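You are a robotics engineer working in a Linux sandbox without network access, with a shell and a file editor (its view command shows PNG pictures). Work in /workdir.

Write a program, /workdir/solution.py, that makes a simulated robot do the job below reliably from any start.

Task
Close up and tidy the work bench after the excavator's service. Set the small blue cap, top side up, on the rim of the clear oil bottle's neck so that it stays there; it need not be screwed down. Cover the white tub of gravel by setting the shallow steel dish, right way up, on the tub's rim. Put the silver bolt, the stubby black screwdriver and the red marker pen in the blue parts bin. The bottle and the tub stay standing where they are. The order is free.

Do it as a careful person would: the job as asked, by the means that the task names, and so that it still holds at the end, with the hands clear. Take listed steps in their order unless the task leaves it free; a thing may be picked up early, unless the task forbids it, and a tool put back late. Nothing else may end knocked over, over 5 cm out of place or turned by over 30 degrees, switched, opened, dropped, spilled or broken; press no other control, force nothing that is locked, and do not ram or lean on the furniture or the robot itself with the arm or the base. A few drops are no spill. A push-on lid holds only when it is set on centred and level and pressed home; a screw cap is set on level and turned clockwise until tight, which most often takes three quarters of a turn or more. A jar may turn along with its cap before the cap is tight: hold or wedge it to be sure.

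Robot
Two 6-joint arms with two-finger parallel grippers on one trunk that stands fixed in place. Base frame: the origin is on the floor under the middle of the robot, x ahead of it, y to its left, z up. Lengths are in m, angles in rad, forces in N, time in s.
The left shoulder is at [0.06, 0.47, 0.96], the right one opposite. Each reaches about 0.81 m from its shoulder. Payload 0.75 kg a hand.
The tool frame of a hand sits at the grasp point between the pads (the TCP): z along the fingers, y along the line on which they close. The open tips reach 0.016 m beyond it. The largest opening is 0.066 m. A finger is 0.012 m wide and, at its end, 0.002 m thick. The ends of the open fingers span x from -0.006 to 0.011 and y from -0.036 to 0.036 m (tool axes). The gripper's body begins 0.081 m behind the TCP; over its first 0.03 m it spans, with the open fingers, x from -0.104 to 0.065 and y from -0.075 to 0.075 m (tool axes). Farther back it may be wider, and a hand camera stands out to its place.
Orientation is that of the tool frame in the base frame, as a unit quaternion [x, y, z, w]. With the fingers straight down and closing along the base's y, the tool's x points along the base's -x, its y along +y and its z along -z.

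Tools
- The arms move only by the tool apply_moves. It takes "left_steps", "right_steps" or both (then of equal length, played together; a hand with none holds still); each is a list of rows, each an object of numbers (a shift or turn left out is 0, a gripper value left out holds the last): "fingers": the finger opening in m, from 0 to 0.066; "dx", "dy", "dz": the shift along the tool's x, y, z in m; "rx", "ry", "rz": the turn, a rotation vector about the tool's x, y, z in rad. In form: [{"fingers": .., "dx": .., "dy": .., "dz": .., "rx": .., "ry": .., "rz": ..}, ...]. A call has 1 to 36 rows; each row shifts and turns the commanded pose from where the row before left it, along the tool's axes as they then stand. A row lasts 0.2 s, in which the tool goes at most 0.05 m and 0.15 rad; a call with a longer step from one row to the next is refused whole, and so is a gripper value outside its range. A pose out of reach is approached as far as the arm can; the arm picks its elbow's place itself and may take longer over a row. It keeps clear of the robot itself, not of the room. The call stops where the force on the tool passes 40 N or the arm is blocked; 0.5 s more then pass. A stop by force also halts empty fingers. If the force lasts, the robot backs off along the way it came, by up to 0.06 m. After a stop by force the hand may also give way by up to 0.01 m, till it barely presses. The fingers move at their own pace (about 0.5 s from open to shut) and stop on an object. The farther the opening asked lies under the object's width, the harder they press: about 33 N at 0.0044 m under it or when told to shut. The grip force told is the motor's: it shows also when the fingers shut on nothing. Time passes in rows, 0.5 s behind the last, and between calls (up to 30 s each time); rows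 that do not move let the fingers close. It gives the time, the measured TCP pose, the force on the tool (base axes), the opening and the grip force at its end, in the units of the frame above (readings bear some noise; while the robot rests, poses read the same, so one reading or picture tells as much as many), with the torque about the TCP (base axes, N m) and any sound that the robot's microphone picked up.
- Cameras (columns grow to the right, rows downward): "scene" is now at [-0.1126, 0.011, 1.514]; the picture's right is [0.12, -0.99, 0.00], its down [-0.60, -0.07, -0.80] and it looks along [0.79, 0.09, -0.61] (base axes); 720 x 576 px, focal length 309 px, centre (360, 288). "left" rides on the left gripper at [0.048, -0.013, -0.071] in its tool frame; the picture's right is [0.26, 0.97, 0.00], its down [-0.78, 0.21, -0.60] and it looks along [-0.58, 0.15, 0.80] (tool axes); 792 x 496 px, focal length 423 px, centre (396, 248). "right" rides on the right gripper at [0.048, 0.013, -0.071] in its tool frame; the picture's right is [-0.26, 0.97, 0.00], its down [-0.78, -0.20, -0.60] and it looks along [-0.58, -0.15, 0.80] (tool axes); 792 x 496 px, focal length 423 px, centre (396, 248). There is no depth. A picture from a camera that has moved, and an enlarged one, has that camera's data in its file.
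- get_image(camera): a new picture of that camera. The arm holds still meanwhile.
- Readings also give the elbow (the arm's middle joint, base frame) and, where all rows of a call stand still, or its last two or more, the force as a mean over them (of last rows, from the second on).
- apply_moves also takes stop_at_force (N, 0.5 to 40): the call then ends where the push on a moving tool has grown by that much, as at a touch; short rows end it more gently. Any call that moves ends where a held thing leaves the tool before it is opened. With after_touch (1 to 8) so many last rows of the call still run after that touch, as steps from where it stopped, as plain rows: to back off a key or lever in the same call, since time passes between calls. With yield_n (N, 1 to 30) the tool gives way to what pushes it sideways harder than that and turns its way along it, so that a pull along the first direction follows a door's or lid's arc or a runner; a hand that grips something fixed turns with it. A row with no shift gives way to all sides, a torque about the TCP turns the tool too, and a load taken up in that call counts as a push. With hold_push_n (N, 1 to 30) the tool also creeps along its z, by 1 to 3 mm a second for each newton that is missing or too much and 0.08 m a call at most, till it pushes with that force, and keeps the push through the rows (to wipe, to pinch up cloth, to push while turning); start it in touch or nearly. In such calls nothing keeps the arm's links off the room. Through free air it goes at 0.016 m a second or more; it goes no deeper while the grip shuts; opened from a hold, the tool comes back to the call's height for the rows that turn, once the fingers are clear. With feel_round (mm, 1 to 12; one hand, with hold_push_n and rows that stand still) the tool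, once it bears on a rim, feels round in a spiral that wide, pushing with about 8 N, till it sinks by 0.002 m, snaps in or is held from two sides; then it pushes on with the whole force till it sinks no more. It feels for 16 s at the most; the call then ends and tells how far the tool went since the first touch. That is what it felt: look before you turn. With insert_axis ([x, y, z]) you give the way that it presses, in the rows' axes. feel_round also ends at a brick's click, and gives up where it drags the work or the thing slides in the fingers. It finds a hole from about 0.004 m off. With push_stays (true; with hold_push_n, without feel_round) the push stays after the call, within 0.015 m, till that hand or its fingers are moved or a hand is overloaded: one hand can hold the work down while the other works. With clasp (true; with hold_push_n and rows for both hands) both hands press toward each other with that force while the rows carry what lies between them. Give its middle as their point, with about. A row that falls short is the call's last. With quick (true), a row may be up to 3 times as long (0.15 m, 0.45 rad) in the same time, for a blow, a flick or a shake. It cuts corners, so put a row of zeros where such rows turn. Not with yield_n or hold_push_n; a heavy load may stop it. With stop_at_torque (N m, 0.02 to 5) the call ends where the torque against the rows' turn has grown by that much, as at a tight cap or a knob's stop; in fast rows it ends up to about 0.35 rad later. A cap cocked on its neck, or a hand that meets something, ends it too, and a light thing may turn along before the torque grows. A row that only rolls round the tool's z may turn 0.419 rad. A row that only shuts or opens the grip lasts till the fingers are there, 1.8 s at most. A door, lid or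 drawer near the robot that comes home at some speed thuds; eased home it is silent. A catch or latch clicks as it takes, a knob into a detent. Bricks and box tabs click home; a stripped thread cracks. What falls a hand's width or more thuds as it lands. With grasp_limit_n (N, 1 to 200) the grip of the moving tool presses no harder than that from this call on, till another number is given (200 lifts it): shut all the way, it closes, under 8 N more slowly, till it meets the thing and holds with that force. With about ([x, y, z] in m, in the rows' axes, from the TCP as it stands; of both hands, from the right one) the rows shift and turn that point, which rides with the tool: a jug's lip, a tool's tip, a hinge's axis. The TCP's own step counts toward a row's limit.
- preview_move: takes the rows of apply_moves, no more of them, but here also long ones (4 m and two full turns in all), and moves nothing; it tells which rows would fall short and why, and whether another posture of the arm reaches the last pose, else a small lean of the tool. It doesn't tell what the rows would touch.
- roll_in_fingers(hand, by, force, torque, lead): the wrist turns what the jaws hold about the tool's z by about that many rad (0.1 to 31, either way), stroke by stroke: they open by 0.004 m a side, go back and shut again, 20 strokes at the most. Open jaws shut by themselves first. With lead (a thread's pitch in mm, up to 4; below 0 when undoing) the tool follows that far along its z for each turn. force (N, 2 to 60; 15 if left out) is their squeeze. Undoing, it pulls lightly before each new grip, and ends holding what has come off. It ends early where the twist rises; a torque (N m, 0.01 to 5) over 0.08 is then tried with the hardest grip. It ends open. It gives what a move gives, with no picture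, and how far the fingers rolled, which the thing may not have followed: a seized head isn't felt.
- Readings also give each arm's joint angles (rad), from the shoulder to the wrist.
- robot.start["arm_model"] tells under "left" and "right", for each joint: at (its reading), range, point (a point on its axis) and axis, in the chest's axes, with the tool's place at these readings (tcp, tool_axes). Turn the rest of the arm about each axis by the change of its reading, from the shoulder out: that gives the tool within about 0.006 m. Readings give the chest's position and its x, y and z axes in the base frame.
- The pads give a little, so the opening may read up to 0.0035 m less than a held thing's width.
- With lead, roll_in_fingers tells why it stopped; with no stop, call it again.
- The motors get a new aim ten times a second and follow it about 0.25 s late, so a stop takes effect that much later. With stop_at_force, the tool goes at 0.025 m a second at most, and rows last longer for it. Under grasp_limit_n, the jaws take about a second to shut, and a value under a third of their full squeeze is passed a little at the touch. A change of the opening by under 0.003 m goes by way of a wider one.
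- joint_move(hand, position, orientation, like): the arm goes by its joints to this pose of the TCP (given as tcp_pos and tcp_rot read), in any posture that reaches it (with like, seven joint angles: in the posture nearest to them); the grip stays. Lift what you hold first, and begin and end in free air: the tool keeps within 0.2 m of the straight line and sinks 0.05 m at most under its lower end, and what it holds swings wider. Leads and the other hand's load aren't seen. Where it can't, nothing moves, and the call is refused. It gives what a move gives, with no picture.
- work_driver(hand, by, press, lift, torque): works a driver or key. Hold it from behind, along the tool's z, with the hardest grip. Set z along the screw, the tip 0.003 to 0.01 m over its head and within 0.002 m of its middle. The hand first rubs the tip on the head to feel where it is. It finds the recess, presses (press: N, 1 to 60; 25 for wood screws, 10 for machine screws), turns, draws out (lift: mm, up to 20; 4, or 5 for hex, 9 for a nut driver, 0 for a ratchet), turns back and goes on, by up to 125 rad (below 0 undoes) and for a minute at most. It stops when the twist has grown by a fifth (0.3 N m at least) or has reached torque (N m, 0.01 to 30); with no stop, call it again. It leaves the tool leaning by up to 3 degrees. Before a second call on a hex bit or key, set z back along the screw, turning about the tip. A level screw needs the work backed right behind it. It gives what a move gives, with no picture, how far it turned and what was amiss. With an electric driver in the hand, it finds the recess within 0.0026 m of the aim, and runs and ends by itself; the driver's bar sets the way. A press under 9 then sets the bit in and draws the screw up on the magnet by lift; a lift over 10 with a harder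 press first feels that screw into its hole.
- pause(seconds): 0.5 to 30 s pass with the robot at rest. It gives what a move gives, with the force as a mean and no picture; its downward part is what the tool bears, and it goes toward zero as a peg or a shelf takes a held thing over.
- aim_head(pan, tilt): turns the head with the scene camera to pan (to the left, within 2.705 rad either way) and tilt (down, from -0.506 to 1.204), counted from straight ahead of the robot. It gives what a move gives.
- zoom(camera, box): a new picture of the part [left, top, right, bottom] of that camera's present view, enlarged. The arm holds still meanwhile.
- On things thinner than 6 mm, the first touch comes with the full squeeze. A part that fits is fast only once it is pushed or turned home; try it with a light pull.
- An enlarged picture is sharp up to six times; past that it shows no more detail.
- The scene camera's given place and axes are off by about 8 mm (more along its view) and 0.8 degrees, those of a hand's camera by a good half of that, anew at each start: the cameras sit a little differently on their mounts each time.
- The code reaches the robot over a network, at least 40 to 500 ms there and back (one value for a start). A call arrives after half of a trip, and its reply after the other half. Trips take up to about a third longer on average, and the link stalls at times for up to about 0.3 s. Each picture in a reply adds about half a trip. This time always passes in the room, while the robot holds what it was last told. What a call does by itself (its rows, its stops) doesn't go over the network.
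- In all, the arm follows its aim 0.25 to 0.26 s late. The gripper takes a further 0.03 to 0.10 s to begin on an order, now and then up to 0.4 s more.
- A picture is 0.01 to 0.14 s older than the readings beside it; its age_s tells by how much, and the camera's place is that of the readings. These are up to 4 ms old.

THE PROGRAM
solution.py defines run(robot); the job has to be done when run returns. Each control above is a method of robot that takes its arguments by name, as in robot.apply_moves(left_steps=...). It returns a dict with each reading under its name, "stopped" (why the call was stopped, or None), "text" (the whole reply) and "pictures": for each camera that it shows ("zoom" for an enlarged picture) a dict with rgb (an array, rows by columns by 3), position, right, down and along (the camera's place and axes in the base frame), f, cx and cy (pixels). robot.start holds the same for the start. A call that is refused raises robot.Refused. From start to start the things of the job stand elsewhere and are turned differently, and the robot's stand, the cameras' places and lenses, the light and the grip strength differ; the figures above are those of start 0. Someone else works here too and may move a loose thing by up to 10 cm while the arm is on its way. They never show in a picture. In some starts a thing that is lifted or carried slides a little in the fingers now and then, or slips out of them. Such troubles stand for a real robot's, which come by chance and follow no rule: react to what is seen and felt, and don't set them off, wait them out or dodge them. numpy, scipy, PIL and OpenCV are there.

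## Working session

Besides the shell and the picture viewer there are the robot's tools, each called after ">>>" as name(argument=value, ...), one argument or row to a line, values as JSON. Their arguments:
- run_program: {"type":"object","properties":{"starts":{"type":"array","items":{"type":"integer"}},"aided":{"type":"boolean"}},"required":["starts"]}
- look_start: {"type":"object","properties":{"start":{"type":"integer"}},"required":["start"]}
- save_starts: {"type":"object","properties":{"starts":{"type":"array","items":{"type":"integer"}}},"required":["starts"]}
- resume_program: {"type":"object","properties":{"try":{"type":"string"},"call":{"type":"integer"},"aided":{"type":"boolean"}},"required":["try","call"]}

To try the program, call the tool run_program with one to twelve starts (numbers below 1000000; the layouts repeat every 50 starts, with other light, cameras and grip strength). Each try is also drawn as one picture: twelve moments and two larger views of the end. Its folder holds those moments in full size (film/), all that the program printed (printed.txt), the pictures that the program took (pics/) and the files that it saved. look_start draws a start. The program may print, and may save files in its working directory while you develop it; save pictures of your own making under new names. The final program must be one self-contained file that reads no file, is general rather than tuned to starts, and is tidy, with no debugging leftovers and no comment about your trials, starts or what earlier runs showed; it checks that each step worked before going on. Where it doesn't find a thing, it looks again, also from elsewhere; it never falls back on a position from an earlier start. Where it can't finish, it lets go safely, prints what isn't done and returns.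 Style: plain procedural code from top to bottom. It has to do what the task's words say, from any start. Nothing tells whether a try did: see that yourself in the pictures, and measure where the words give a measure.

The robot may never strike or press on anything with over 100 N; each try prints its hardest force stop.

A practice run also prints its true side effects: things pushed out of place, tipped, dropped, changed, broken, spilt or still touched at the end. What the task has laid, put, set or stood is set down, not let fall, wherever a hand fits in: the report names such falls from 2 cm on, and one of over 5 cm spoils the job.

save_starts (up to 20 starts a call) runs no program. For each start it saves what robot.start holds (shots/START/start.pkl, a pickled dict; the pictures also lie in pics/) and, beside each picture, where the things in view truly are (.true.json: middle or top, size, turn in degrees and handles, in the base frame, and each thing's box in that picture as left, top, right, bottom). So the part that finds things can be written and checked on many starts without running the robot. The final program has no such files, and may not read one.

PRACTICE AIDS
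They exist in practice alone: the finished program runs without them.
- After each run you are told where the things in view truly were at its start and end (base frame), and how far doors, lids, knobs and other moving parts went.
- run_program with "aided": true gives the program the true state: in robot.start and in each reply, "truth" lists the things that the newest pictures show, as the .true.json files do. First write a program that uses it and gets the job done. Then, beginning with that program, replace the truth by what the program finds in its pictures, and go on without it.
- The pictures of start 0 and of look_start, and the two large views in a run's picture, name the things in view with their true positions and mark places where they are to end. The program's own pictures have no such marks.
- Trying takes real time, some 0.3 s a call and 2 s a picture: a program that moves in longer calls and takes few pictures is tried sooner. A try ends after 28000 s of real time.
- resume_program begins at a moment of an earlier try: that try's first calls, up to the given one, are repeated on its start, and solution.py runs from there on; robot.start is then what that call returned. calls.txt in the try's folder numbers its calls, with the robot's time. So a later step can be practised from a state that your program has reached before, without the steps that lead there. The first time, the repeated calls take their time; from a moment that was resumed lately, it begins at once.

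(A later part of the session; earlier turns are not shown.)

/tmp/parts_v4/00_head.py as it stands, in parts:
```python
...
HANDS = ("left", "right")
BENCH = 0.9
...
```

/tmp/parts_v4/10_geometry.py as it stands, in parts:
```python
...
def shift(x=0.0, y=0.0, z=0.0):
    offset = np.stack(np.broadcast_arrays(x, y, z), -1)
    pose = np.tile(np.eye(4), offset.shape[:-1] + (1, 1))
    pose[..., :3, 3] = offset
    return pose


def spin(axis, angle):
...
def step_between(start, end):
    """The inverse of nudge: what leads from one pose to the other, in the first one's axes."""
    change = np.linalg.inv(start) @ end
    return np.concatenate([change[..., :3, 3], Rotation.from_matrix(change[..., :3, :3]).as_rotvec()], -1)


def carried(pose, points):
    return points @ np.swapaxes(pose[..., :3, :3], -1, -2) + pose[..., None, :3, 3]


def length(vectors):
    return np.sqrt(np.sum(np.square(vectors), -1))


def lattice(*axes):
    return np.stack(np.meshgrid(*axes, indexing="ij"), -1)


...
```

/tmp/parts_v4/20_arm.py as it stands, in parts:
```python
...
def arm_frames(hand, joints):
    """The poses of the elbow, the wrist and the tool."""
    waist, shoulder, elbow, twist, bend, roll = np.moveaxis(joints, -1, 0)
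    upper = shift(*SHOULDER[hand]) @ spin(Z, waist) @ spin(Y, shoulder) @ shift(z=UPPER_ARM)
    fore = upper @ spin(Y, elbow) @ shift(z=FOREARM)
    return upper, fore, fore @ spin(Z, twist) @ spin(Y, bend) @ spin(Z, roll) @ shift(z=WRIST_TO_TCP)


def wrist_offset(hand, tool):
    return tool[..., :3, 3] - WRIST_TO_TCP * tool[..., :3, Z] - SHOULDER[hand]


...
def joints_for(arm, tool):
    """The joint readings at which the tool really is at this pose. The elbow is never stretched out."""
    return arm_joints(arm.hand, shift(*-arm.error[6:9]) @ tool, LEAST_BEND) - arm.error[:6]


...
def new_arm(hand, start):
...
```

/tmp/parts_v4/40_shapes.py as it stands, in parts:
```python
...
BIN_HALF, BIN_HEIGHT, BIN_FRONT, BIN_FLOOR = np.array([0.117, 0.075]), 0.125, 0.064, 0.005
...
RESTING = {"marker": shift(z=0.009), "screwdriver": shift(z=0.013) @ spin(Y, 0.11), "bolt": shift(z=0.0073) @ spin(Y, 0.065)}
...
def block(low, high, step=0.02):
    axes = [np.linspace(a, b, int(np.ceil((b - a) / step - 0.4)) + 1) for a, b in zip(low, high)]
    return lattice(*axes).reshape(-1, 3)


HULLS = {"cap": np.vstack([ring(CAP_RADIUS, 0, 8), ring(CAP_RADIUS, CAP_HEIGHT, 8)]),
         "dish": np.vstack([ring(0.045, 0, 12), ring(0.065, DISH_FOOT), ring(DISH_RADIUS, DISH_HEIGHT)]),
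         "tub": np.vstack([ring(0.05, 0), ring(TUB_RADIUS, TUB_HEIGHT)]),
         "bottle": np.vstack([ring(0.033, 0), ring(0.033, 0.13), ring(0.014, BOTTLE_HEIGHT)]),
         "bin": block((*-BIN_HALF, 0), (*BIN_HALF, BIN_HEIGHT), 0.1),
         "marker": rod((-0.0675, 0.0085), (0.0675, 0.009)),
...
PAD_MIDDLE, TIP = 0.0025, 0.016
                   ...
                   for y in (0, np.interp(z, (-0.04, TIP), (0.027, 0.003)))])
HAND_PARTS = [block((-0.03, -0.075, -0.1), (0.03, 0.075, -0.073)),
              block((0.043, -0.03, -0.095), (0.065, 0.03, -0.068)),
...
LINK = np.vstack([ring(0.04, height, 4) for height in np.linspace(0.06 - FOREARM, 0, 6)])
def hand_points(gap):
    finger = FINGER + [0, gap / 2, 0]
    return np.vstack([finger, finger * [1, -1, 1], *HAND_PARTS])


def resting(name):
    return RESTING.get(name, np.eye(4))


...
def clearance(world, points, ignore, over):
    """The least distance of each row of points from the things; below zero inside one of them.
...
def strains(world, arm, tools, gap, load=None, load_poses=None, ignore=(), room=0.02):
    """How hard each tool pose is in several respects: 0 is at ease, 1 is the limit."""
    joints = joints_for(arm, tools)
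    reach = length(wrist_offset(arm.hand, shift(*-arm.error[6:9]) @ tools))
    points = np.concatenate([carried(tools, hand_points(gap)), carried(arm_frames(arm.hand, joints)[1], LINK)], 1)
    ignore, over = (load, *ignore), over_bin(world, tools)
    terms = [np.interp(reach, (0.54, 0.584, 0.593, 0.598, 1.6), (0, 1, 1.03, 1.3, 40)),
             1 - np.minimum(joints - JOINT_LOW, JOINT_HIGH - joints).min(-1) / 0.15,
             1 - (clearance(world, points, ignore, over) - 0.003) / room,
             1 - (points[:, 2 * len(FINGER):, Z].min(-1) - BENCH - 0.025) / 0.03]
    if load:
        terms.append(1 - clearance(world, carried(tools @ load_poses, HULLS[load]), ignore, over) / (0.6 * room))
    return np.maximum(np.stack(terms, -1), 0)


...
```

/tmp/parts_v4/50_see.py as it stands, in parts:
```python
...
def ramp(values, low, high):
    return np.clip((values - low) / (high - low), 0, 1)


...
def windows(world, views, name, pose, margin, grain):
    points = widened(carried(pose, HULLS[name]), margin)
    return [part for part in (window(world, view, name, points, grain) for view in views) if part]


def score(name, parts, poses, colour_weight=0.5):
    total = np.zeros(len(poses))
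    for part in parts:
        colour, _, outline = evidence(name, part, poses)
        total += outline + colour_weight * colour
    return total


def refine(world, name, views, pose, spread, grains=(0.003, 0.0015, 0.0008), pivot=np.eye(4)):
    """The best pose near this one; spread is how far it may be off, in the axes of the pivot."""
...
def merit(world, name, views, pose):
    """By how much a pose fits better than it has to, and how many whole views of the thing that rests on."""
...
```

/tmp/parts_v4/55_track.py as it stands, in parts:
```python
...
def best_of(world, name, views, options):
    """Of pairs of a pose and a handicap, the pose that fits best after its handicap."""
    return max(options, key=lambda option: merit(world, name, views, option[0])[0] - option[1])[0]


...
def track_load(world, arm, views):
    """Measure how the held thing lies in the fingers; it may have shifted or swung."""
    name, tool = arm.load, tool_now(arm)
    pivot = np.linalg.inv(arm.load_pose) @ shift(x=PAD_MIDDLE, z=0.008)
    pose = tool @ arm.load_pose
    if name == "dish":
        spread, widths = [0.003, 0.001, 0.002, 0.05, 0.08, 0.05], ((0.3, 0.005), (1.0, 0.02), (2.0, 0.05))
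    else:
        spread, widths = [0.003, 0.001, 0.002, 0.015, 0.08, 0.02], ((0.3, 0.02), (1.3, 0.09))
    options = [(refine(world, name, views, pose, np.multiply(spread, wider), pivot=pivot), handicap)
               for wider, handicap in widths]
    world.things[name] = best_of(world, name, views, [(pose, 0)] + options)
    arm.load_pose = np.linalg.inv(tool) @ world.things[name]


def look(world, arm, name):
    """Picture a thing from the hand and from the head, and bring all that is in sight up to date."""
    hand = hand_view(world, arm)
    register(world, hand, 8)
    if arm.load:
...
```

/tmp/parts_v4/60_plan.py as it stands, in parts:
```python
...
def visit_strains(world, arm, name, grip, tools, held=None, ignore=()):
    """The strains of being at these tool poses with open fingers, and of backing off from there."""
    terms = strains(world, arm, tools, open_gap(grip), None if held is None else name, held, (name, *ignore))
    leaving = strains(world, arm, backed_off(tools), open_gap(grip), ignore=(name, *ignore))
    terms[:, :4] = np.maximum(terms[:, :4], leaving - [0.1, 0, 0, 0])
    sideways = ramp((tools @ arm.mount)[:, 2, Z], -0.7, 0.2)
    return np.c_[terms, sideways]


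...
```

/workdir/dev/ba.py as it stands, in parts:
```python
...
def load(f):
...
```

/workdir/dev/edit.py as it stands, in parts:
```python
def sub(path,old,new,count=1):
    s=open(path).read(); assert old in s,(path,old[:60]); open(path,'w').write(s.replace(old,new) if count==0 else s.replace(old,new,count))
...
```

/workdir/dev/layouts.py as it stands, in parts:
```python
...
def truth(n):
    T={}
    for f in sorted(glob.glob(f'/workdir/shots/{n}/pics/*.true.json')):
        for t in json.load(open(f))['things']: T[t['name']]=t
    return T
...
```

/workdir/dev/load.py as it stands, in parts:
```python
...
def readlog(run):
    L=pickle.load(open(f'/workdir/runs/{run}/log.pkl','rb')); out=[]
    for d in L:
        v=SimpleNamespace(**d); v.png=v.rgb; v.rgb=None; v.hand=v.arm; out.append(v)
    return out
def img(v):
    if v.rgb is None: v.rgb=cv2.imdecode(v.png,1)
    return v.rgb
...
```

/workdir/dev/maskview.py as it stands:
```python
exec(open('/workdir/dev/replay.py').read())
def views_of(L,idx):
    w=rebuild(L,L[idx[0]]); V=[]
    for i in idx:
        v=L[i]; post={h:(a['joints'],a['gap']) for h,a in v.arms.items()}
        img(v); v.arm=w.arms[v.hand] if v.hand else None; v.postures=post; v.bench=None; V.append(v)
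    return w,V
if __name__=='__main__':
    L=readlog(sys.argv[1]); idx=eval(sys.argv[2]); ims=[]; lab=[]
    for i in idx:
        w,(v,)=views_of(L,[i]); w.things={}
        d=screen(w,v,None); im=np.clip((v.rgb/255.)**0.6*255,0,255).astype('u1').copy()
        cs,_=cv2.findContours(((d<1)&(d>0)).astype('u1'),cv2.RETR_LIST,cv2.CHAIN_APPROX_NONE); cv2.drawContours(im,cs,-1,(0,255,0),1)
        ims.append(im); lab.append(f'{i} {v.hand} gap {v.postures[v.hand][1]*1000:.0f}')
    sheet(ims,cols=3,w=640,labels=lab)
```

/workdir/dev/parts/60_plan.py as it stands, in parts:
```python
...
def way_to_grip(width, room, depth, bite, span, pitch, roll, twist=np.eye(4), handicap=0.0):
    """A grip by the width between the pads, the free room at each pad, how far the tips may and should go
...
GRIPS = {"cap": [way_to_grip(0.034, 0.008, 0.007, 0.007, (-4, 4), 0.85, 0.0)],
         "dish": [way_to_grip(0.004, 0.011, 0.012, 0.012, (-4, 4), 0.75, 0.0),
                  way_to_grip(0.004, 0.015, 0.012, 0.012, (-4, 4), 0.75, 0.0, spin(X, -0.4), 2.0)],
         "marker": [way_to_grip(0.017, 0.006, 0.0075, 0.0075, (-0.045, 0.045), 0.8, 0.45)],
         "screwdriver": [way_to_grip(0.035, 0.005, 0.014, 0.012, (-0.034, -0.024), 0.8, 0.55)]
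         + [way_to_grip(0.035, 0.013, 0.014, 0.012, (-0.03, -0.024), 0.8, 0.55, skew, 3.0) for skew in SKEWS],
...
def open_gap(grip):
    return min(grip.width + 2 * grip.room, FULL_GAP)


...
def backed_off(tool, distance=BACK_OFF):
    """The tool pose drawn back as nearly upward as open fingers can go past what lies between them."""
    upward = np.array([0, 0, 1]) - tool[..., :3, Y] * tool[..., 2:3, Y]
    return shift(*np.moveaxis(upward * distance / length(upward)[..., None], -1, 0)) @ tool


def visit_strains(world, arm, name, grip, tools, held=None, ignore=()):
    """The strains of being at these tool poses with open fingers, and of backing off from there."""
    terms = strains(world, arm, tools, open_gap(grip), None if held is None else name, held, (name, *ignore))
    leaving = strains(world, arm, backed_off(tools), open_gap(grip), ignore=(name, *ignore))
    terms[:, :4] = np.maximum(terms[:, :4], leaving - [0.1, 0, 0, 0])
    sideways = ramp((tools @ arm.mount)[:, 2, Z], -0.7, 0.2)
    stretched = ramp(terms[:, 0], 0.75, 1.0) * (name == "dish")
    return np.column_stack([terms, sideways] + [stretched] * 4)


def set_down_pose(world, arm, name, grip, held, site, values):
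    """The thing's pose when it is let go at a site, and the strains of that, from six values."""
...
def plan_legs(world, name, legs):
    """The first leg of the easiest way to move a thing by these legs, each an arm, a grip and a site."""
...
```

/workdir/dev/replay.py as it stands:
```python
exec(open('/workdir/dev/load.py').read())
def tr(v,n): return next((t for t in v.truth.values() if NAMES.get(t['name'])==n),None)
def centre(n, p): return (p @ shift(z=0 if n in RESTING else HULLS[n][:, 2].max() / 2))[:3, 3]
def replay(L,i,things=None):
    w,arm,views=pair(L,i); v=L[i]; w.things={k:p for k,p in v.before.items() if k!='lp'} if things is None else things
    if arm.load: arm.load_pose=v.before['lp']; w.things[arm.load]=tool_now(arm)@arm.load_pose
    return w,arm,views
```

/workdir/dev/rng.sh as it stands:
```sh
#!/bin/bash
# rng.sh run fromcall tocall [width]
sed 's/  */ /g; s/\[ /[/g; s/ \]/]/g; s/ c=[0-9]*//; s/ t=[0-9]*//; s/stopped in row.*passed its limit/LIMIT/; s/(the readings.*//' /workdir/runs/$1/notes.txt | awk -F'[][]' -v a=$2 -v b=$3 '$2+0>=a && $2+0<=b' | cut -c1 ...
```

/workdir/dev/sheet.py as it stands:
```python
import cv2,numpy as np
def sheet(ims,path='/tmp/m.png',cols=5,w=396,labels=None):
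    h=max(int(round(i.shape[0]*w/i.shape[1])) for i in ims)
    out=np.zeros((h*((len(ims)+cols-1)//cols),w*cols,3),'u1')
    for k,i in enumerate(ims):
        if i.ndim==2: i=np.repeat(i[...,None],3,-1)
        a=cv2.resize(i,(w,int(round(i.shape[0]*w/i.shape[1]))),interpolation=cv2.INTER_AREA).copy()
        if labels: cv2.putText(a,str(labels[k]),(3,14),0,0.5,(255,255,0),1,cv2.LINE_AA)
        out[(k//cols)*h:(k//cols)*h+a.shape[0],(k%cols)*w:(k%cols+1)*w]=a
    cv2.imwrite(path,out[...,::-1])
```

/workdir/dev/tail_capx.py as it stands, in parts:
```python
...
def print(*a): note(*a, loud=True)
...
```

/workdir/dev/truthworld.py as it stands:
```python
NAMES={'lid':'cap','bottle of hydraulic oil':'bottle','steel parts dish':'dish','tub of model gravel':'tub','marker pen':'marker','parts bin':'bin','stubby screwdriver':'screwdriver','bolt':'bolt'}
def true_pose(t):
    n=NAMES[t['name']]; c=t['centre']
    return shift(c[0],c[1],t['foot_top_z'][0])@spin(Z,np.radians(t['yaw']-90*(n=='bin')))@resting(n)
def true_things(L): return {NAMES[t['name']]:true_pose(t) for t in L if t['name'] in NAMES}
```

```bash
cd /workdir/dev; cat > griptest.py <<'E'
exec(open('/workdir/dev/load.py').read())
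from layouts import truth
s=pickle.load(open('/workdir/shots/0/start.pkl','rb'))
def world_of(n,seed=0):
    w=SimpleNamespace(things=true_things(truth(n).values()),random=np.random.default_rng(seed),arms={h:new_arm(h,s) for h in HANDS},lost=set(),second_legs={})
    w.free_area=ConvexHull(np.vstack([carried(p,HULLS[k])[:,:2] for k,p in w.things.items()])); return w
def show(w,p):
    e=set_down_pose(w,p.arm,p.name,p.grip,p.held,p.site,p.ending)[0][0]
    return '%5.1f/%.2f t%d'%(p.cost,p.worst,p.terms.argmax())+(' f%.0f'%((e[2,3]-BENCH-BIN_FLOOR-resting(p.name)[2,3])*1000) if p.site=='bin' else '')
if __name__=='__main__':
  G=dict(g0=GRIPS['bolt'][0],end=GRIPS['bolt'][1],head=way_to_grip(0.016,0.005,0.0075,0.0075,(-0.026,-0.024),0.8,0.4),
       offp=way_to_grip(0.0095,0.028,0.006,0.006,(-0.008,0.004),0.8,0.1,shift(y=0.023)),offm=way_to_grip(0.0095,0.028,0.006,0.006,(-0.008,0.004),0.8,0.1,shift(y=-0.023)))
  for n in eval(sys.argv[1]):
    w=world_of(n); L=w.arms['left']
    for k,g in G.items():
        t0=time.time()
        print(n,k,' | '.join(show(w,plan_legs(w,'bolt',[(L,g,'bin')])) for _ in range(3)),' || ',show(w,plan_legs(w,'bolt',[(L,g,'bench'),(L,g if k=='head' else G['g0'],'bin')])),'%.0fs'%(time.time()-t0),flush=True)
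E
(python griptest.py '[2,36,33]' > /tmp/g0.txt 2>&1 &); python griptest.py '[19,38,28]' > /tmp/g1.txt 2>&1; sleep 5; cat /tmp/g0.txt /tmp/g1.txt
```

```text
2 g0  13.3/1.12 t14 f10 |  12.8/1.11 t14 f10 |  14.2/1.16 t14 f7  ||   20.4/1.26 t38 12s
2 end 191.2/5.34 t3 f4 | 191.3/5.34 t3 f5 | 191.2/5.34 t3 f3  ||  201.7/5.38 t3 11s
2 head   8.7/1.03 t6 f5 |   8.6/1.03 t6 f4 |   8.6/1.03 t6 f4  ||   13.6/1.03 t6 12s
2 offp  14.8/1.05 t14 f27 |  15.8/1.17 t14 f14 |  16.2/1.18 t14 f15  ||   30.1/1.43 t38 11s
2 offm  15.0/1.09 t14 f21 |  14.7/1.08 t14 f21 |  14.3/1.06 t14 f23  ||   13.4/1.03 t38 14s
36 g0   2.7/0.84 t14 f12 |   1.7/0.87 t14 f3 |   2.3/0.86 t14 f7  ||    3.8/0.83 t38 15s
36 end   3.9/1.00 t3 f9 |   3.6/1.01 t3 f4 |   3.7/1.00 t3 f5  ||    6.8/1.00 t3 14s
36 head   2.3/0.66 t14 f10 |   2.7/0.92 t12 f7 |   2.2/0.62 t12 f10  ||    4.0/0.75 t38 16s
36 offp   2.3/0.81 t12 f8 |   2.0/0.79 t12 f6 |   1.9/0.74 t12 f6  ||    3.7/0.87 t38 16s
36 offm   1.8/0.73 t12 f5 |   1.8/0.80 t12 f5 |   1.8/0.75 t12 f5  ||    3.8/0.83 t36 14s
33 g0   5.5/1.03 t3 f2 |   6.4/1.03 t3 f10 |   5.5/1.03 t3 f2  ||    7.6/1.03 t3 14s
33 end   3.2/0.73 t12 f7 |   3.5/0.85 t14 f8 |   2.8/0.91 t12 f2  ||    5.0/0.76 t38 16s
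33 head   6.2/1.02 t3 f12 |   4.6/1.02 t3 f7 |   5.4/1.02 t3 f8  ||    6.4/1.01 t3 19s
33 offp 176.5/5.21 t3 f8 | 176.5/5.23 t3 f9 | 176.8/5.21 t3 f10  ||  178.8/5.21 t3 17s
33 offm  60.4/2.38 t3 f8 |  60.6/2.39 t3 f9 |  60.2/2.38 t3 f7  ||   62.7/2.39 t3 15s
19 g0  14.4/1.23 t5 f2 |  15.2/1.25 t5 f5 |  14.4/1.23 t5 f2  ||   16.3/1.23 t5 13s
19 end   7.9/1.12 t3 f3 |   8.0/1.11 t3 f2 |   7.8/1.12 t3 f2  ||    9.8/1.12 t3 12s
19 head   8.9/1.14 t5 f2 |   8.9/1.14 t5 f2 |   9.0/1.14 t5 f2  ||   10.8/1.14 t5 13s
19 offp  14.6/1.27 t5 f2 |  14.2/1.26 t5 f3 |  14.2/1.27 t5 f3  ||   15.9/1.26 t5 12s
19 offm  67.2/2.58 t5 f5 |  66.8/2.57 t5 f4 |  67.5/2.59 t5 f4  ||   68.4/2.57 t5 13s
38 g0   5.7/1.01 t14 f16 |   3.0/1.01 t12 f3 |   3.0/0.94 t14 f5  ||    7.2/1.01 t36 14s
38 end   2.9/0.97 t12 f3 |   2.9/0.94 t12 f3 |   2.9/0.94 t12 f3  ||    4.8/0.90 t38 13s
38 head   3.4/0.72 t14 f11 |   3.1/0.76 t14 f10 |   3.9/0.96 t14 f14  ||    4.0/0.72 t36 15s
38 offp   3.5/1.00 t12 f8 |   3.4/0.99 t14 f7 |   3.5/0.98 t14 f9  ||    4.4/0.86 t38 15s
38 offm   5.0/1.00 t14 f8 |   4.5/0.99 t12 f9 |   4.5/0.97 t12 f9  ||    8.7/1.02 t36 14s
28 g0   3.6/0.96 t0 f8 |   3.3/0.94 t3 f4 |   5.1/1.00 t0 f12  ||    8.6/0.98 t38 16s
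28 end   3.9/0.80 t14 f7 |   3.4/0.91 t12 f3 |   3.7/0.76 t12 f7  ||    9.8/1.01 t36 22s
28 head   3.3/0.95 t0 f11 |   3.3/0.96 t0 f11 |   3.4/0.91 t0 f11  ||    5.6/0.72 t3 15s
28 offp   3.9/1.00 t3 f9 |   3.9/1.00 t3 f9 |   3.8/1.00 t3 f9  ||    5.9/0.96 t3 14s
28 offm  37.4/1.79 t3 f12 |  37.6/1.78 t3 f12 |  37.3/1.79 t3 f12  ||   46.3/1.80 t3 16s
```

```bash
cd /workdir/dev; cat > /tmp/t19.py <<'E'
import sys; sys.argv=['x','[]']
exec(open('/workdir/dev/griptest.py').read())
def why(w,p):
    T=w.things[p.name]@p.tool; out=[]
    for tag,t in (('at',T),('off',backed_off(T))):
        j=joints_for(p.arm,t[None]); pts=np.concatenate([carried(t[None],hand_points(open_gap(p.grip))),carried(arm_frames(p.arm.hand,j)[1],LINK)],1)[0]
        for o in w.things:
            if o==p.name: continue
            c=clearance(w,pts[:,None],[k for k in w.things if k!=o],np.zeros(len(pts),bool)); i=c.argmin()
            if c[i]<0.006: out.append(f'{tag} {o} {c[i]*1000:.0f} {(carried(np.linalg.inv(t),pts[i:i+1])[0]*1000).round()}')
    return 'z %s reach %.3f '%(T[:3,2],length(wrist_offset(p.arm.hand,T)))+'; '.join(out)
w=world_of(19); L=w.arms['left']
for k,g in G.items():
    p=plan_legs(w,'bolt',[(L,g,'bin')]); print(k,show(w,p),why(w,p))
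for n,d in ((19,(-.037,.015)),(19,(0.008,.039)),(2,(-.036,.017))):
    w=world_of(n); w.things['bin']=shift(*d)@w.things['bin']; L=w.arms['left']
    print(n,d,[(k,show(w,plan_legs(w,'bolt',[(L,G[k],'bin')]))) for k in ('g0','head','end')],[(nm,show(w,plan_legs(w,nm,[(L,GRIPS[nm][0],'bin')]))) for nm in ('marker','screwdriver')])
E
python /tmp/t19.py
```

```text
g0  14.4/1.23 t5 f2 z [ 0.228  0.308 -0.924] reach 0.583 at tub -2 [  30.  -75. -100.]; at bin -2 [ 30.  75. -73.]; off tub -1 [ 30. -75. -73.]
end   7.8/1.12 t3 f2 z [ 0.076  0.247 -0.966] reach 0.589 at bin 3 [-30.  75. -73.]; off bin 3 [-30.  75. -73.]
head   8.7/1.14 t5 f2 z [ 0.279  0.254 -0.926] reach 0.583 at tub 0 [  30.  -75. -100.]; at bin 0 [ 30.  75. -73.]; off tub 2 [ 30. -75. -73.]
offp  14.5/1.27 t5 f3 z [ 0.088  0.076 -0.993] reach 0.585 at tub -0 [ 30. -75. -73.]; at bin -2 [ 30.  75. -73.]; off bin 3 [ 30.  75. -73.]
offm  67.2/2.58 t5 f5 z [ 0.011  0.101 -0.995] reach 0.585 at bin -29 [ 30.  60. -42.]; off bin -26 [ 30.  60. -42.]
19 (-0.037, 0.015) [('g0', '  1.9/0.84 t5 f2'), ('head', '  1.5/0.76 t5 f2'), ('end', '  2.3/0.98 t3 f2')] [('marker', '  2.5/0.96 t16 f5'), ('screwdriver', '  1.2/0.79 t5 f3')]
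19 (0.008, 0.039) [('g0', '  1.1/0.61 t5 f2'), ('head', '  0.8/0.40 t0 f2'), ('end', '  1.8/0.91 t3 f2')] [('marker', '  3.3/0.99 t16 f12'), ('screwdriver', '  0.6/0.29 t22 f3')]
2 (-0.036, 0.017) [('g0', '  5.2/0.99 t14 f7'), ('head', '  6.7/1.03 t6 f4'), ('end', '188.7/5.34 t3 f2')] [('marker', '  9.8/1.01 t14 f30'), ('screwdriver', '  2.1/0.85 t14 f3')]
```

```bash
cd /workdir/dev; ./rng.sh 027_start52 177 221 250 | grep -v NONE; python - <<'E'
exec(open('/workdir/dev/replay.py').read())
L=readlog('027_start52'); ims=[]
for i in (77,78,79,80,81,82): ims.append(img(L[i]))
sheet(ims,cols=2,w=700,labels=[77,78,79,80,81,82])
E
```

```text
[177] look 71 tcp [422. 195. 970.] gap 29.4 | marker 0.28/0.5 0.32/0.9 moved 0.9mm 0d err [-5.2 1.3 0.] z 909 tilt 0 
[177] PLAN marker left bin g0 cost 10.33 worst 1.03 lean 6.00
[178] fingers 29.0 -> 29.4
[182] settle [-0.3 0.2 0.5]
[184] look 73 tcp [388. 157. 946.] gap 29.4 | marker 0.16/0.4 0.09/0.6 moved 0.6mm 1d err [-5. 1.8 0.] z 909 tilt 0 
[184] settle [-1.2 0.2 0.6]
[187] look 75 tcp [388. 158. 923.] gap 29.4 | marker 0.13/0.4 0.02/0.4 moved 0.0mm 0d err [-5. 1.8 0.] z 909 tilt 0 
[188] settle [0.8 0.3 -0.5]
[189] fingers 0.0 -> 15.7
[192] look 77 tcp [388. 160. 939.] gap 15.7 | bin 0.00/0.0 0.21/0.7 moved 0.0mm 0d err [-4.1 -0.1 0.5] z 962 tilt 0 | marker 0.04/0.1 0.02/0.3 moved 0.0mm 0d err [-5.2 1.9 -0.1] z 931 tilt 1 
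[196] look 79 tcp [713. 162. 1088.] gap 15.7 | bin 0.01/0.1 0.28/0.8 moved 0.0mm 0d err [-4.1 -0.1 0.5] z 962 tilt 0 | marker -0.06/0.1 -0.53/0.7 moved 7.5mm 4d err [-84. 33. -12.3] z 1077 tilt 120 
[198] settle [-0.9 0.6 1.6]
[200] look 81 tcp [704. 136. 961.] gap 15.7 | bin -0.01/0.0 0.23/0.7 moved 11.5mm 5d err [-4.8 -0.3 0.5] z 962 tilt 0 | marker -0.10/0.1 0.00/0.0 moved 0.0mm 0d err [-68.6 -38.7 -59.2] z 1003 tilt 106 | ALSO screwdriver 11mm err [-4.3 -2.6 -2.] z 920
[200] Setback: the marker cannot be set down there with this grip.
[203] look 83 tcp [712. 150. 984.] gap 15.7 | bin 0.01/0.0 0.27/0.8 moved 0.0mm 0d err [-4.8 -0.3 0.5] z 962 tilt 0 | marker -0.10/0.1 -0.02/0.1 moved 0.0mm 0d err [-63.9 -48.9 -56.5] z 1023 tilt 102 
[203] Setback: the marker cannot be set down there with this grip.
[206] look 85 tcp [712. 157. 1001.] gap 15.7 | marker -0.10/0.1 -0.16/0.2 moved 0.0mm 0d err [-67. -52.4 -48.9] z 1036 tilt 105 
[210] look 87 tcp [436. 165. 1011.] gap 15.7 | marker -0.07/0.1 -0.34/0.6 moved 0.7mm 0d err [24.5 -81.3 -38.2] z 1047 tilt 130 
[211] settle [-1.7 -0.6 -0.3]
[213] look 89 tcp [435. 168. 926.] gap 15.7 | marker -0.07/0.1 -0.44/0.6 moved 6.7mm 1d err [17.6 -87.7 -42.] z 965 tilt 124 
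[215] settle [0.6 -0.2 -7.8]
[216] fingers 29.0 -> 29.6
[220] look 91 tcp [434. 174. 957.] gap 29.6 | marker 0.17/0.6 0.34/1.0 moved 101.3mm 172d err [-1.7 0.7 0.] z 909 tilt 162 
[220] PLAN cap right bottle g0 cost 0.00 worst 0.00 lean 0.00
```

View /tmp/m.png

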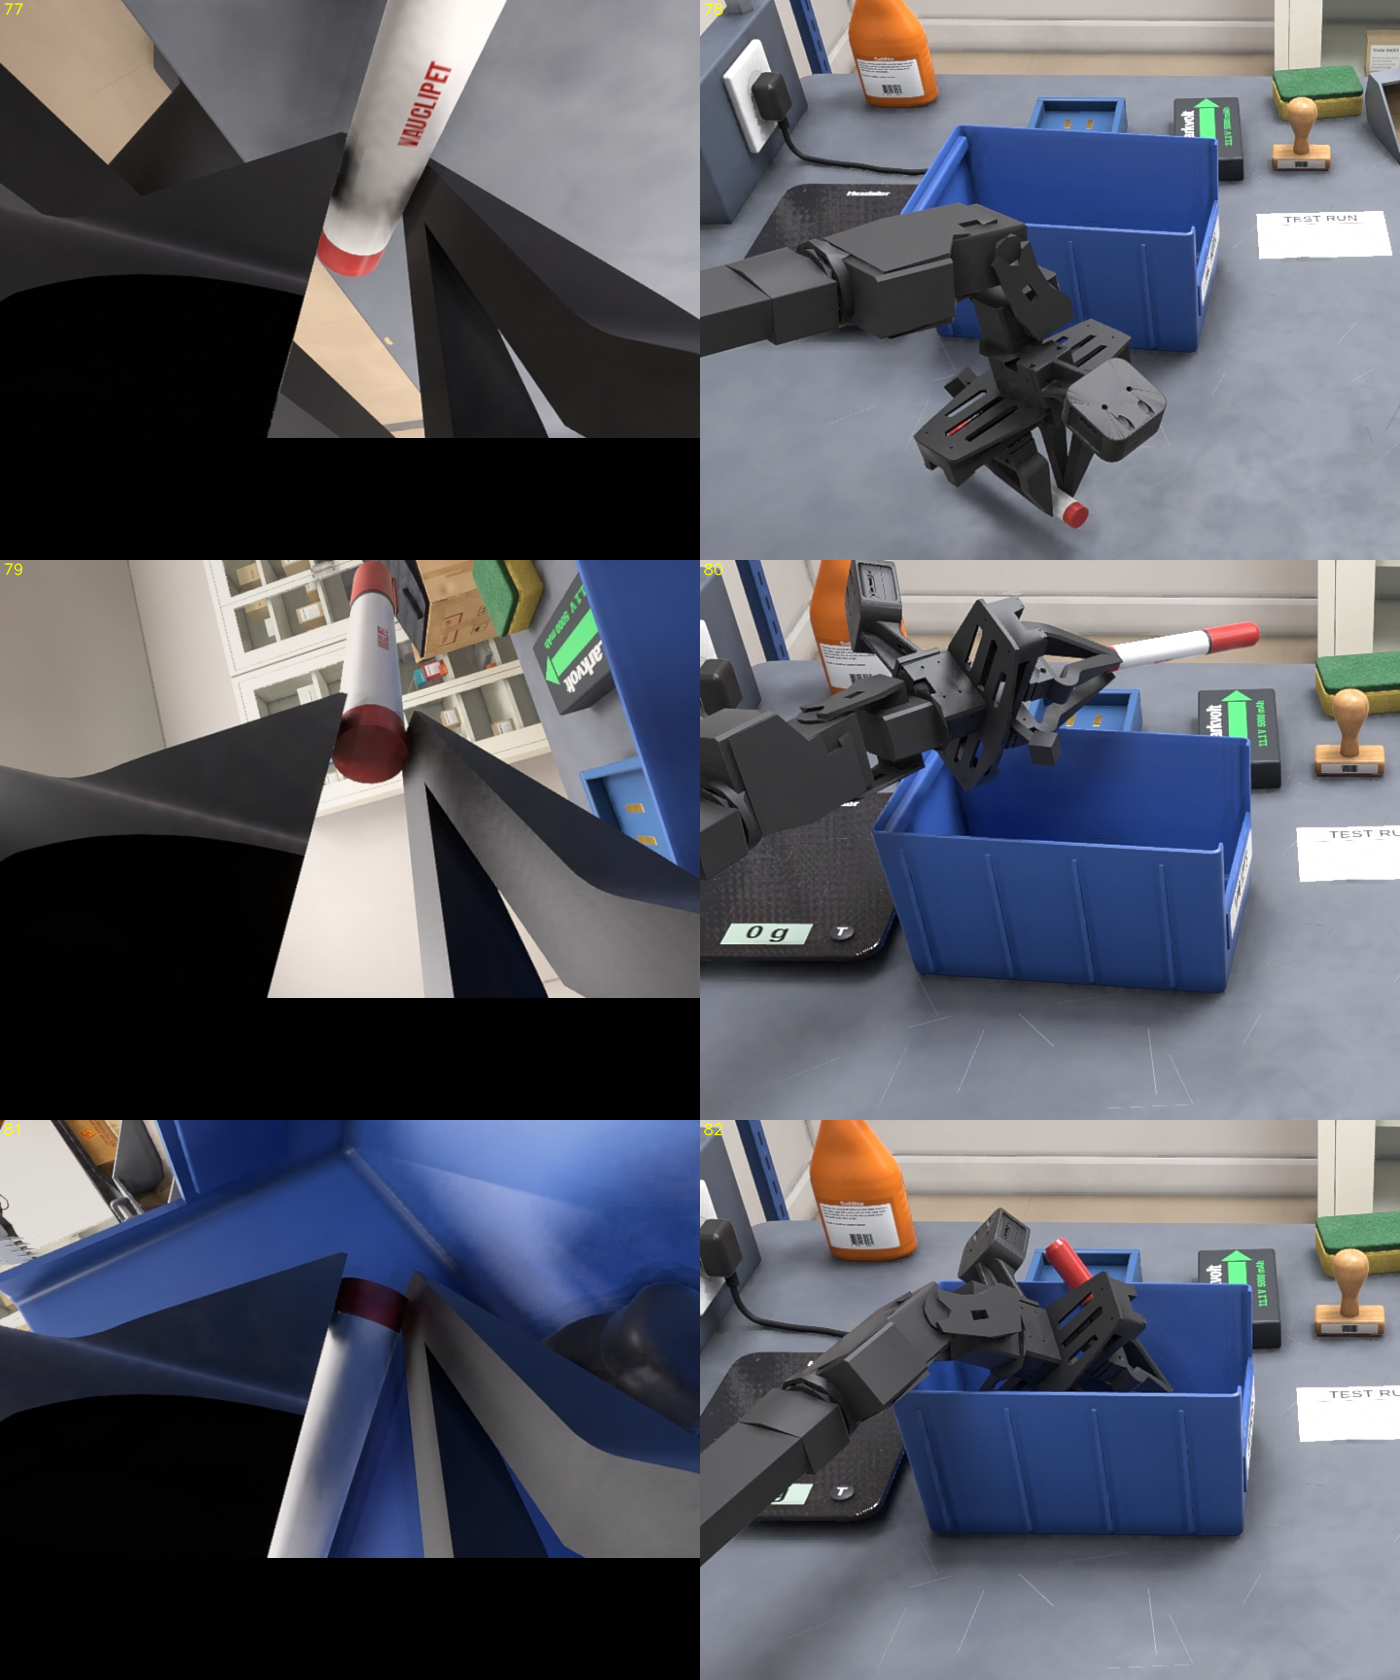

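```bash
cd /workdir/dev; cat > loadstat.py <<'E'
exec(open('/workdir/dev/replay.py').read())
import os
rows=[]
for run in [os.path.basename(p) for pat in sys.argv[1:] for p in sorted(glob.glob('/workdir/runs/'+pat))]:
    L=readlog(run); seen=None
    for i,v in enumerate(L[:-1]):
        if v.hand and v.tag not in('survey','stock'):
            a=v.arms[v.hand]; n=a['load']
            if not n: seen=None; continue
            t=tr(L[i+1],n); fresh=t['name'] in L[i+1].fresh or t['name'] in v.fresh
            e=(centre(n,v.things[n])-t['centre'])*1000
            place=(np.linalg.inv(a['load_pose'])@[PAD_MIDDLE,0,0.008,1])[0]*1000
            if seen is None: rows.append((n,place)); seen=1
            if fresh and length(e)>13: print(run,i,n,'place %.0f'%place,e.round(),'tilt',t['tilt'])
for n in RESTING: print(n,np.sort([round(p) for k,p in rows if k==n]))
E
python loadstat.py '025_*' '026_*' '027_*'
```

```text
025_start62 49 bolt place 2 [12. -7. -1.] tilt 5
025_start62 53 bolt place -4 [13. -5.  2.] tilt 26
026_start68 39 screwdriver place -25 [ -0.   8. -11.] tilt 22
027_start52 79 marker place -42 [-84.  33. -12.] tilt 120
027_start52 81 marker place -42 [-69. -39. -59.] tilt 106
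027_start52 83 marker place -42 [-64. -49. -57.] tilt 102
027_start52 85 marker place -42 [-67. -52. -49.] tilt 105
027_start52 87 marker place -41 [ 24. -81. -38.] tilt 130
027_start52 89 marker place -47 [ 18. -88. -42.] tilt 124
marker [-45 -44 -39 -35 -33 -32 -31 -30 -30 -28 -22 -21 -21 -20 -18 -16 -14 -14 -11 -11  -6  -5   0   0   7  14  15  17  19  19  23  28  29  29  33  35  36  40]
screwdriver [-36 -35 -35 -34 -33 -32 -32 -32 -32 -31 -31 -31 -31 -31 -31 -31 -31 -31 -30 -30 -30 -30 -30 -30 -30 -30 -29 -29 -29 -29 -28 -28 -28 -27 -27 -27 -26 -25 -23 -23]
bolt [-9 -8 -8 -8 -8 -8 -7 -7 -6 -6 -6 -6 -6 -5 -5 -5 -4 -4 -4 -3 -3 -3 -3 -3 -2 -2 -2 -2 -2 -1 -1 -1  0  1  2  5  5]
```

```bash
cd /workdir/dev; python - <<'E'
from edit import *
# 1 finger bases in the mask
sub('parts/40_shapes.py','''HAND_PARTS = [''','''FINGER_ROOT = block((-0.03, 0, -0.075), (0.03, 0.045, -0.058), 0.06)
HAND_PARTS = [''',1)
sub('parts/50_see.py','''        finger = FINGER + [0, gap / 2, 0]
        solids += [carried(tool, finger), carried(tool, finger * [1, -1, 1])]
''','''        solids += [carried(tool, (part + [0, gap / 2, 0]) * [1, side, 1])
                   for part in (FINGER, FINGER_ROOT) for side in (1, -1)]
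''',1)
# 3 dish reach margin
sub('parts/60_plan.py','''    stretched = ramp(terms[:, 0], 0.75, 1.0) * (name == "dish")
    return np.column_stack([terms, sideways] + [stretched] * 4)''','''    return np.c_[terms, sideways]''',1)
sub('parts/40_shapes.py','''    reach = length(wrist_offset(arm.hand, shift(*-arm.error[6:9]) @ tools))
''','''    reach = length(wrist_offset(arm.hand, shift(*-arm.error[6:9]) @ tools)) + 0.012 * (load == "dish")
''',1)
E
./build.sh log >/dev/null; python maskview.py 027_start88 '[22,27,2,47,63,97]'
```

```text
(no output)
```

View /tmp/m.png

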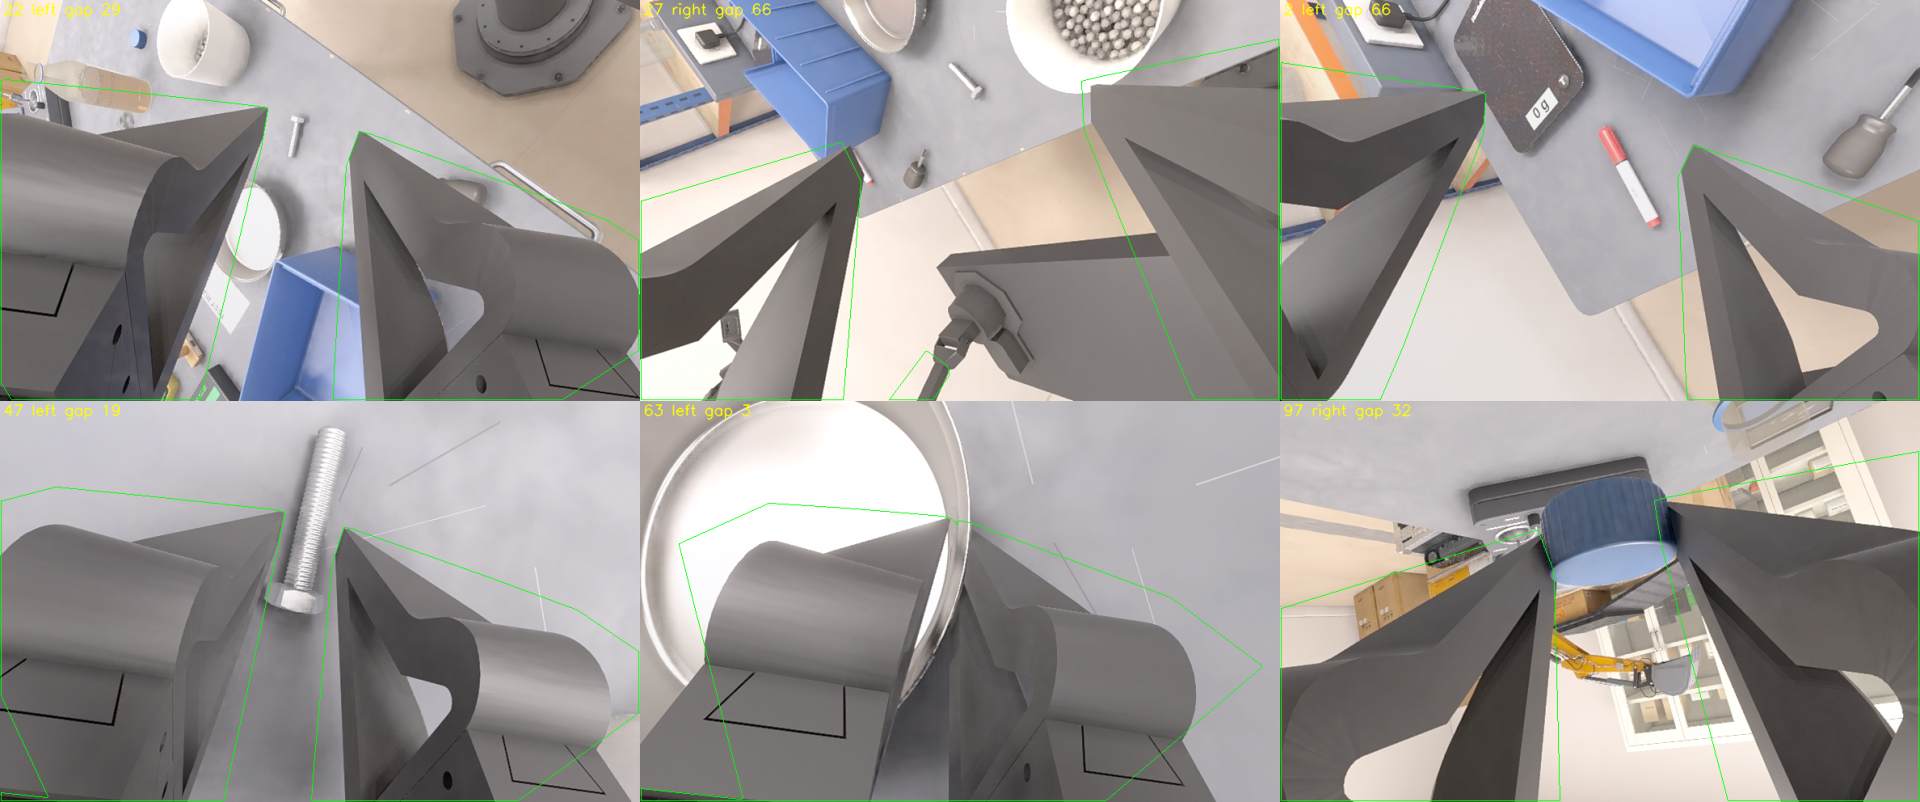

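```bash
cd /workdir/dev; python - <<'E'
from edit import *
sub('parts/40_shapes.py','''FINGER_ROOT = block((-0.03, 0, -0.075), (0.03, 0.045, -0.058), 0.06)
''','''FINGER_ROOT = np.array([(-0.015, 0.05, -0.05), (0.012, 0.05, -0.052)])
''',1)
sub('parts/50_see.py','''        solids += [carried(tool, (part + [0, gap / 2, 0]) * [1, side, 1])
                   for part in (FINGER, FINGER_ROOT) for side in (1, -1)]
''','''        finger = np.vstack([FINGER, FINGER_ROOT]) + [0, gap / 2, 0]
        solids += [carried(tool, finger), carried(tool, finger * [1, -1, 1])]
''',1)
# 6 swing search
sub('parts/55_track.py','''               for wider, handicap in widths]
    world.things[name] = best_of(world, name, views, [(pose, 0)] + options)
''','''               for wider, handicap in widths]
    if name in RESTING and merit(world, name, views, pose)[0] < -0.05:
        slides, swings = lattice(np.linspace(-0.012, 0.012, 7), np.linspace(-2.5, 2.5, 61)).reshape(-1, 2).T
        swung = pose @ pivot @ spin(Y, swings) @ np.linalg.inv(pivot) @ shift(x=slides)
        best = swung[score(name, windows(world, views, name, pose, 0.12, 0.003), swung).argmax()]
        pivot = np.linalg.inv(best) @ tool @ shift(x=PAD_MIDDLE, z=0.008)
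        options.append((refine(world, name, views, best, spread, pivot=pivot), 0.25))
    world.things[name] = best_of(world, name, views, [(pose, 0)] + options)
''',1)
E
python maskview.py 027_start88 '[22,27,2,47,63,97]'; cat loadtest.py; python - <<'E'
exec(open('/workdir/dev/replay.py').read())
L=readlog('027_start52'); lp=L[77].before['lp']
for i in range(77,91,2):
    w,arm,views=replay(L,i); arm.load_pose=lp; t0=time.time(); track_load(w,arm,views); st=step_between(lp,arm.load_pose); lp=arm.load_pose
    print(i,(centre('marker',w.things['marker'])-tr(L[i+1],'marker')['centre'])*1000,'%.0f deg'%np.degrees(length(st[3:])),merit(w,'marker',views,w.things['marker']),'%.1fs'%(time.time()-t0))
E
```

```text
exec(open('/workdir/dev/replay.py').read())
np.set_printoptions(precision=1)
name=sys.argv[1]; runs=[os.path.basename(p) for pat in sys.argv[2].split(',') for p in sorted(glob.glob('/workdir/runs/'+pat))] if (os:=__import__('os')) else 0
DROOP=0
if len(sys.argv)>3: exec(sys.argv[3])
tot=[]
for run in runs:
    L=readlog(run); lp=None; line=run[-7:]; ref=None
    for i in range(len(L)-1):
        v=L[i]
        if v.tag in('survey','stock') or not v.hand or L[i+1].hand: continue
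        if v.arms[v.hand]['load']!=name:
            if lp is not None: line+=' ||'
            lp=None
            if v.tag==name and tr(v,name) and name in v.things: ref=centre(name,v.things[name])-tr(v,name)['centre']
            continue
        w,arm,views=replay(L,i)
        if lp is None and DROOP:
            lp=arm.load_pose; inv=np.linalg.inv(lp); tc=carried(inv,np.array([[PAD_MIDDLE,0,0.008]]))[0]; A=shift(*tc)@spin(Z,np.arctan2(tc[1],tc[0]))
            lp=lp@A@spin(Y,-DROOP)@np.linalg.inv(A)
        if lp is not None: arm.load_pose=lp; w.things[name]=tool_now(arm)@lp
        track_load(w,arm,views); lp=arm.load_pose; t=tr(v,name)
        if t['name'] in v.fresh+L[i+1].fresh:
            e=(centre(name,w.things[name])-t['centre']-ref)*1000; e0=(centre(name,v.things[name])-t['centre']-ref)*1000
            tilt=np.degrees(np.arccos(w.things[name][2,2]))
            line+=f' {i}:{length(e0):.0f}>{length(e):.0f}'+(f'({tilt:.0f}/{t["tilt"]})' if name in ROUND else ''); tot.append((length(e0),length(e)))
        for x in views: x.rgb=None
    print(line,flush=True)
tot=np.array(tot); print('mean',tot.mean(0),'n>6',(tot>6).sum(0),len(tot))
77 [-5.22   1.888 -0.146] 0 deg (np.float64(0.06065376674689313), np.float64(0.4193825042881647)) 0.4s
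79 [-4.611  1.995  1.078] 89 deg (np.float64(0.1764121411864487), np.float64(1.359245283018868)) 0.5s
81 [ 0.617  6.818 -5.404] 124 deg (np.float64(0.025615779183945572), np.float64(0.20754716981132076)) 0.5s
83 [ 2.325  5.017 -4.878] 1 deg (np.float64(0.05013551942582402), np.float64(0.18867924528301885)) 0.5s
85 [ 2.347  4.718 -5.602] 0 deg (np.float64(-0.0167607398527973), np.float64(0.1509433962264151)) 0.3s
87 [-8.921 -0.966  8.071] 13 deg (np.float64(0.044321820210173446), np.float64(0.37735849056603776)) 0.4s
89 [-8.166  0.169  5.679] 4 deg (np.float64(0.19696040597726713), np.float64(0.5094339622641509)) 0.6s
```

View /tmp/m.png

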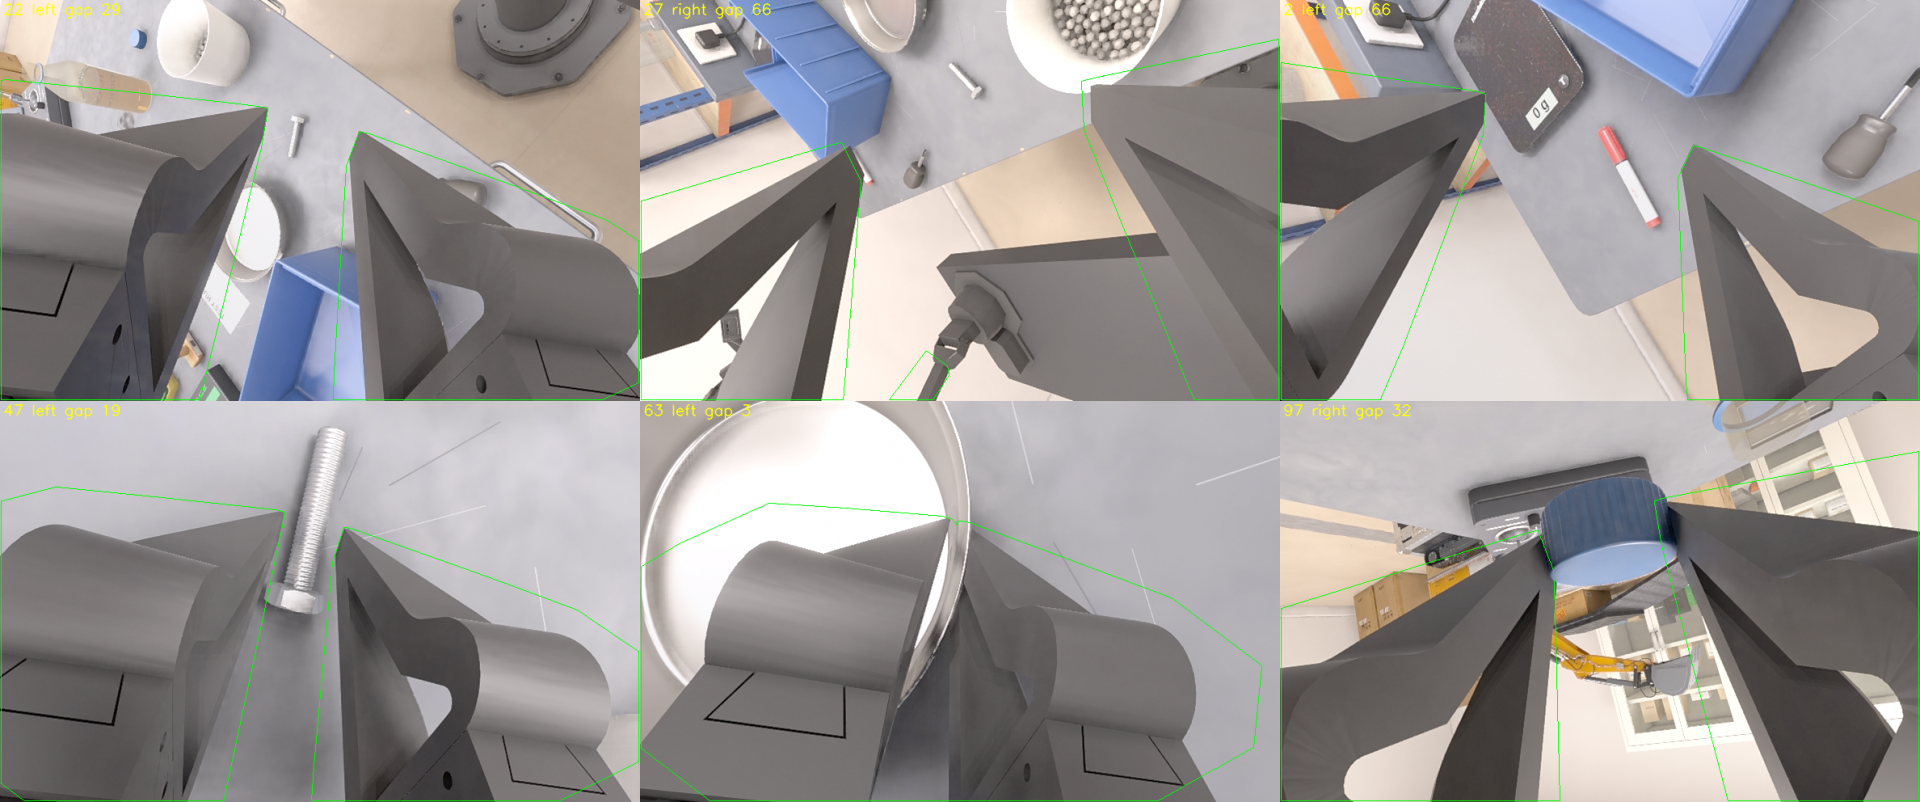

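```bash
cd /workdir/dev; (python loadtest.py marker '025_*,026_*,027_*' > /tmp/l0.txt 2>&1;  python loadtest.py screwdriver '026_*,027_*' > /tmp/l1.txt 2>&1 ) & python loadtest.py bolt '025_*,026_*,027_*' > /tmp/l2.txt 2>&1; wait; for f in /tmp/l?.txt; do grep -E '>[1-9][0-9]' $f; tail -1 $f; done
```

```text
start52 65:1>1 67:2>2 69:3>3 || 77:1>1 79:86>1 81:97>8 83:96>9 85:96>10 87:96>9 89:101>7 || 115:2>2 117:2>2 119:2>2 ||
mean [6.6 2.3] n>6 [6 5] 121
start83 35:1>1 37:2>2 39:1>67 ||
start69 35:1>1 || 51:16>36 53:9>34 55:10>35 ||
mean [2.9 4.4] n>6 [8 6] 79
mean [2.9 2.9] n>6 [8 6] 110
```

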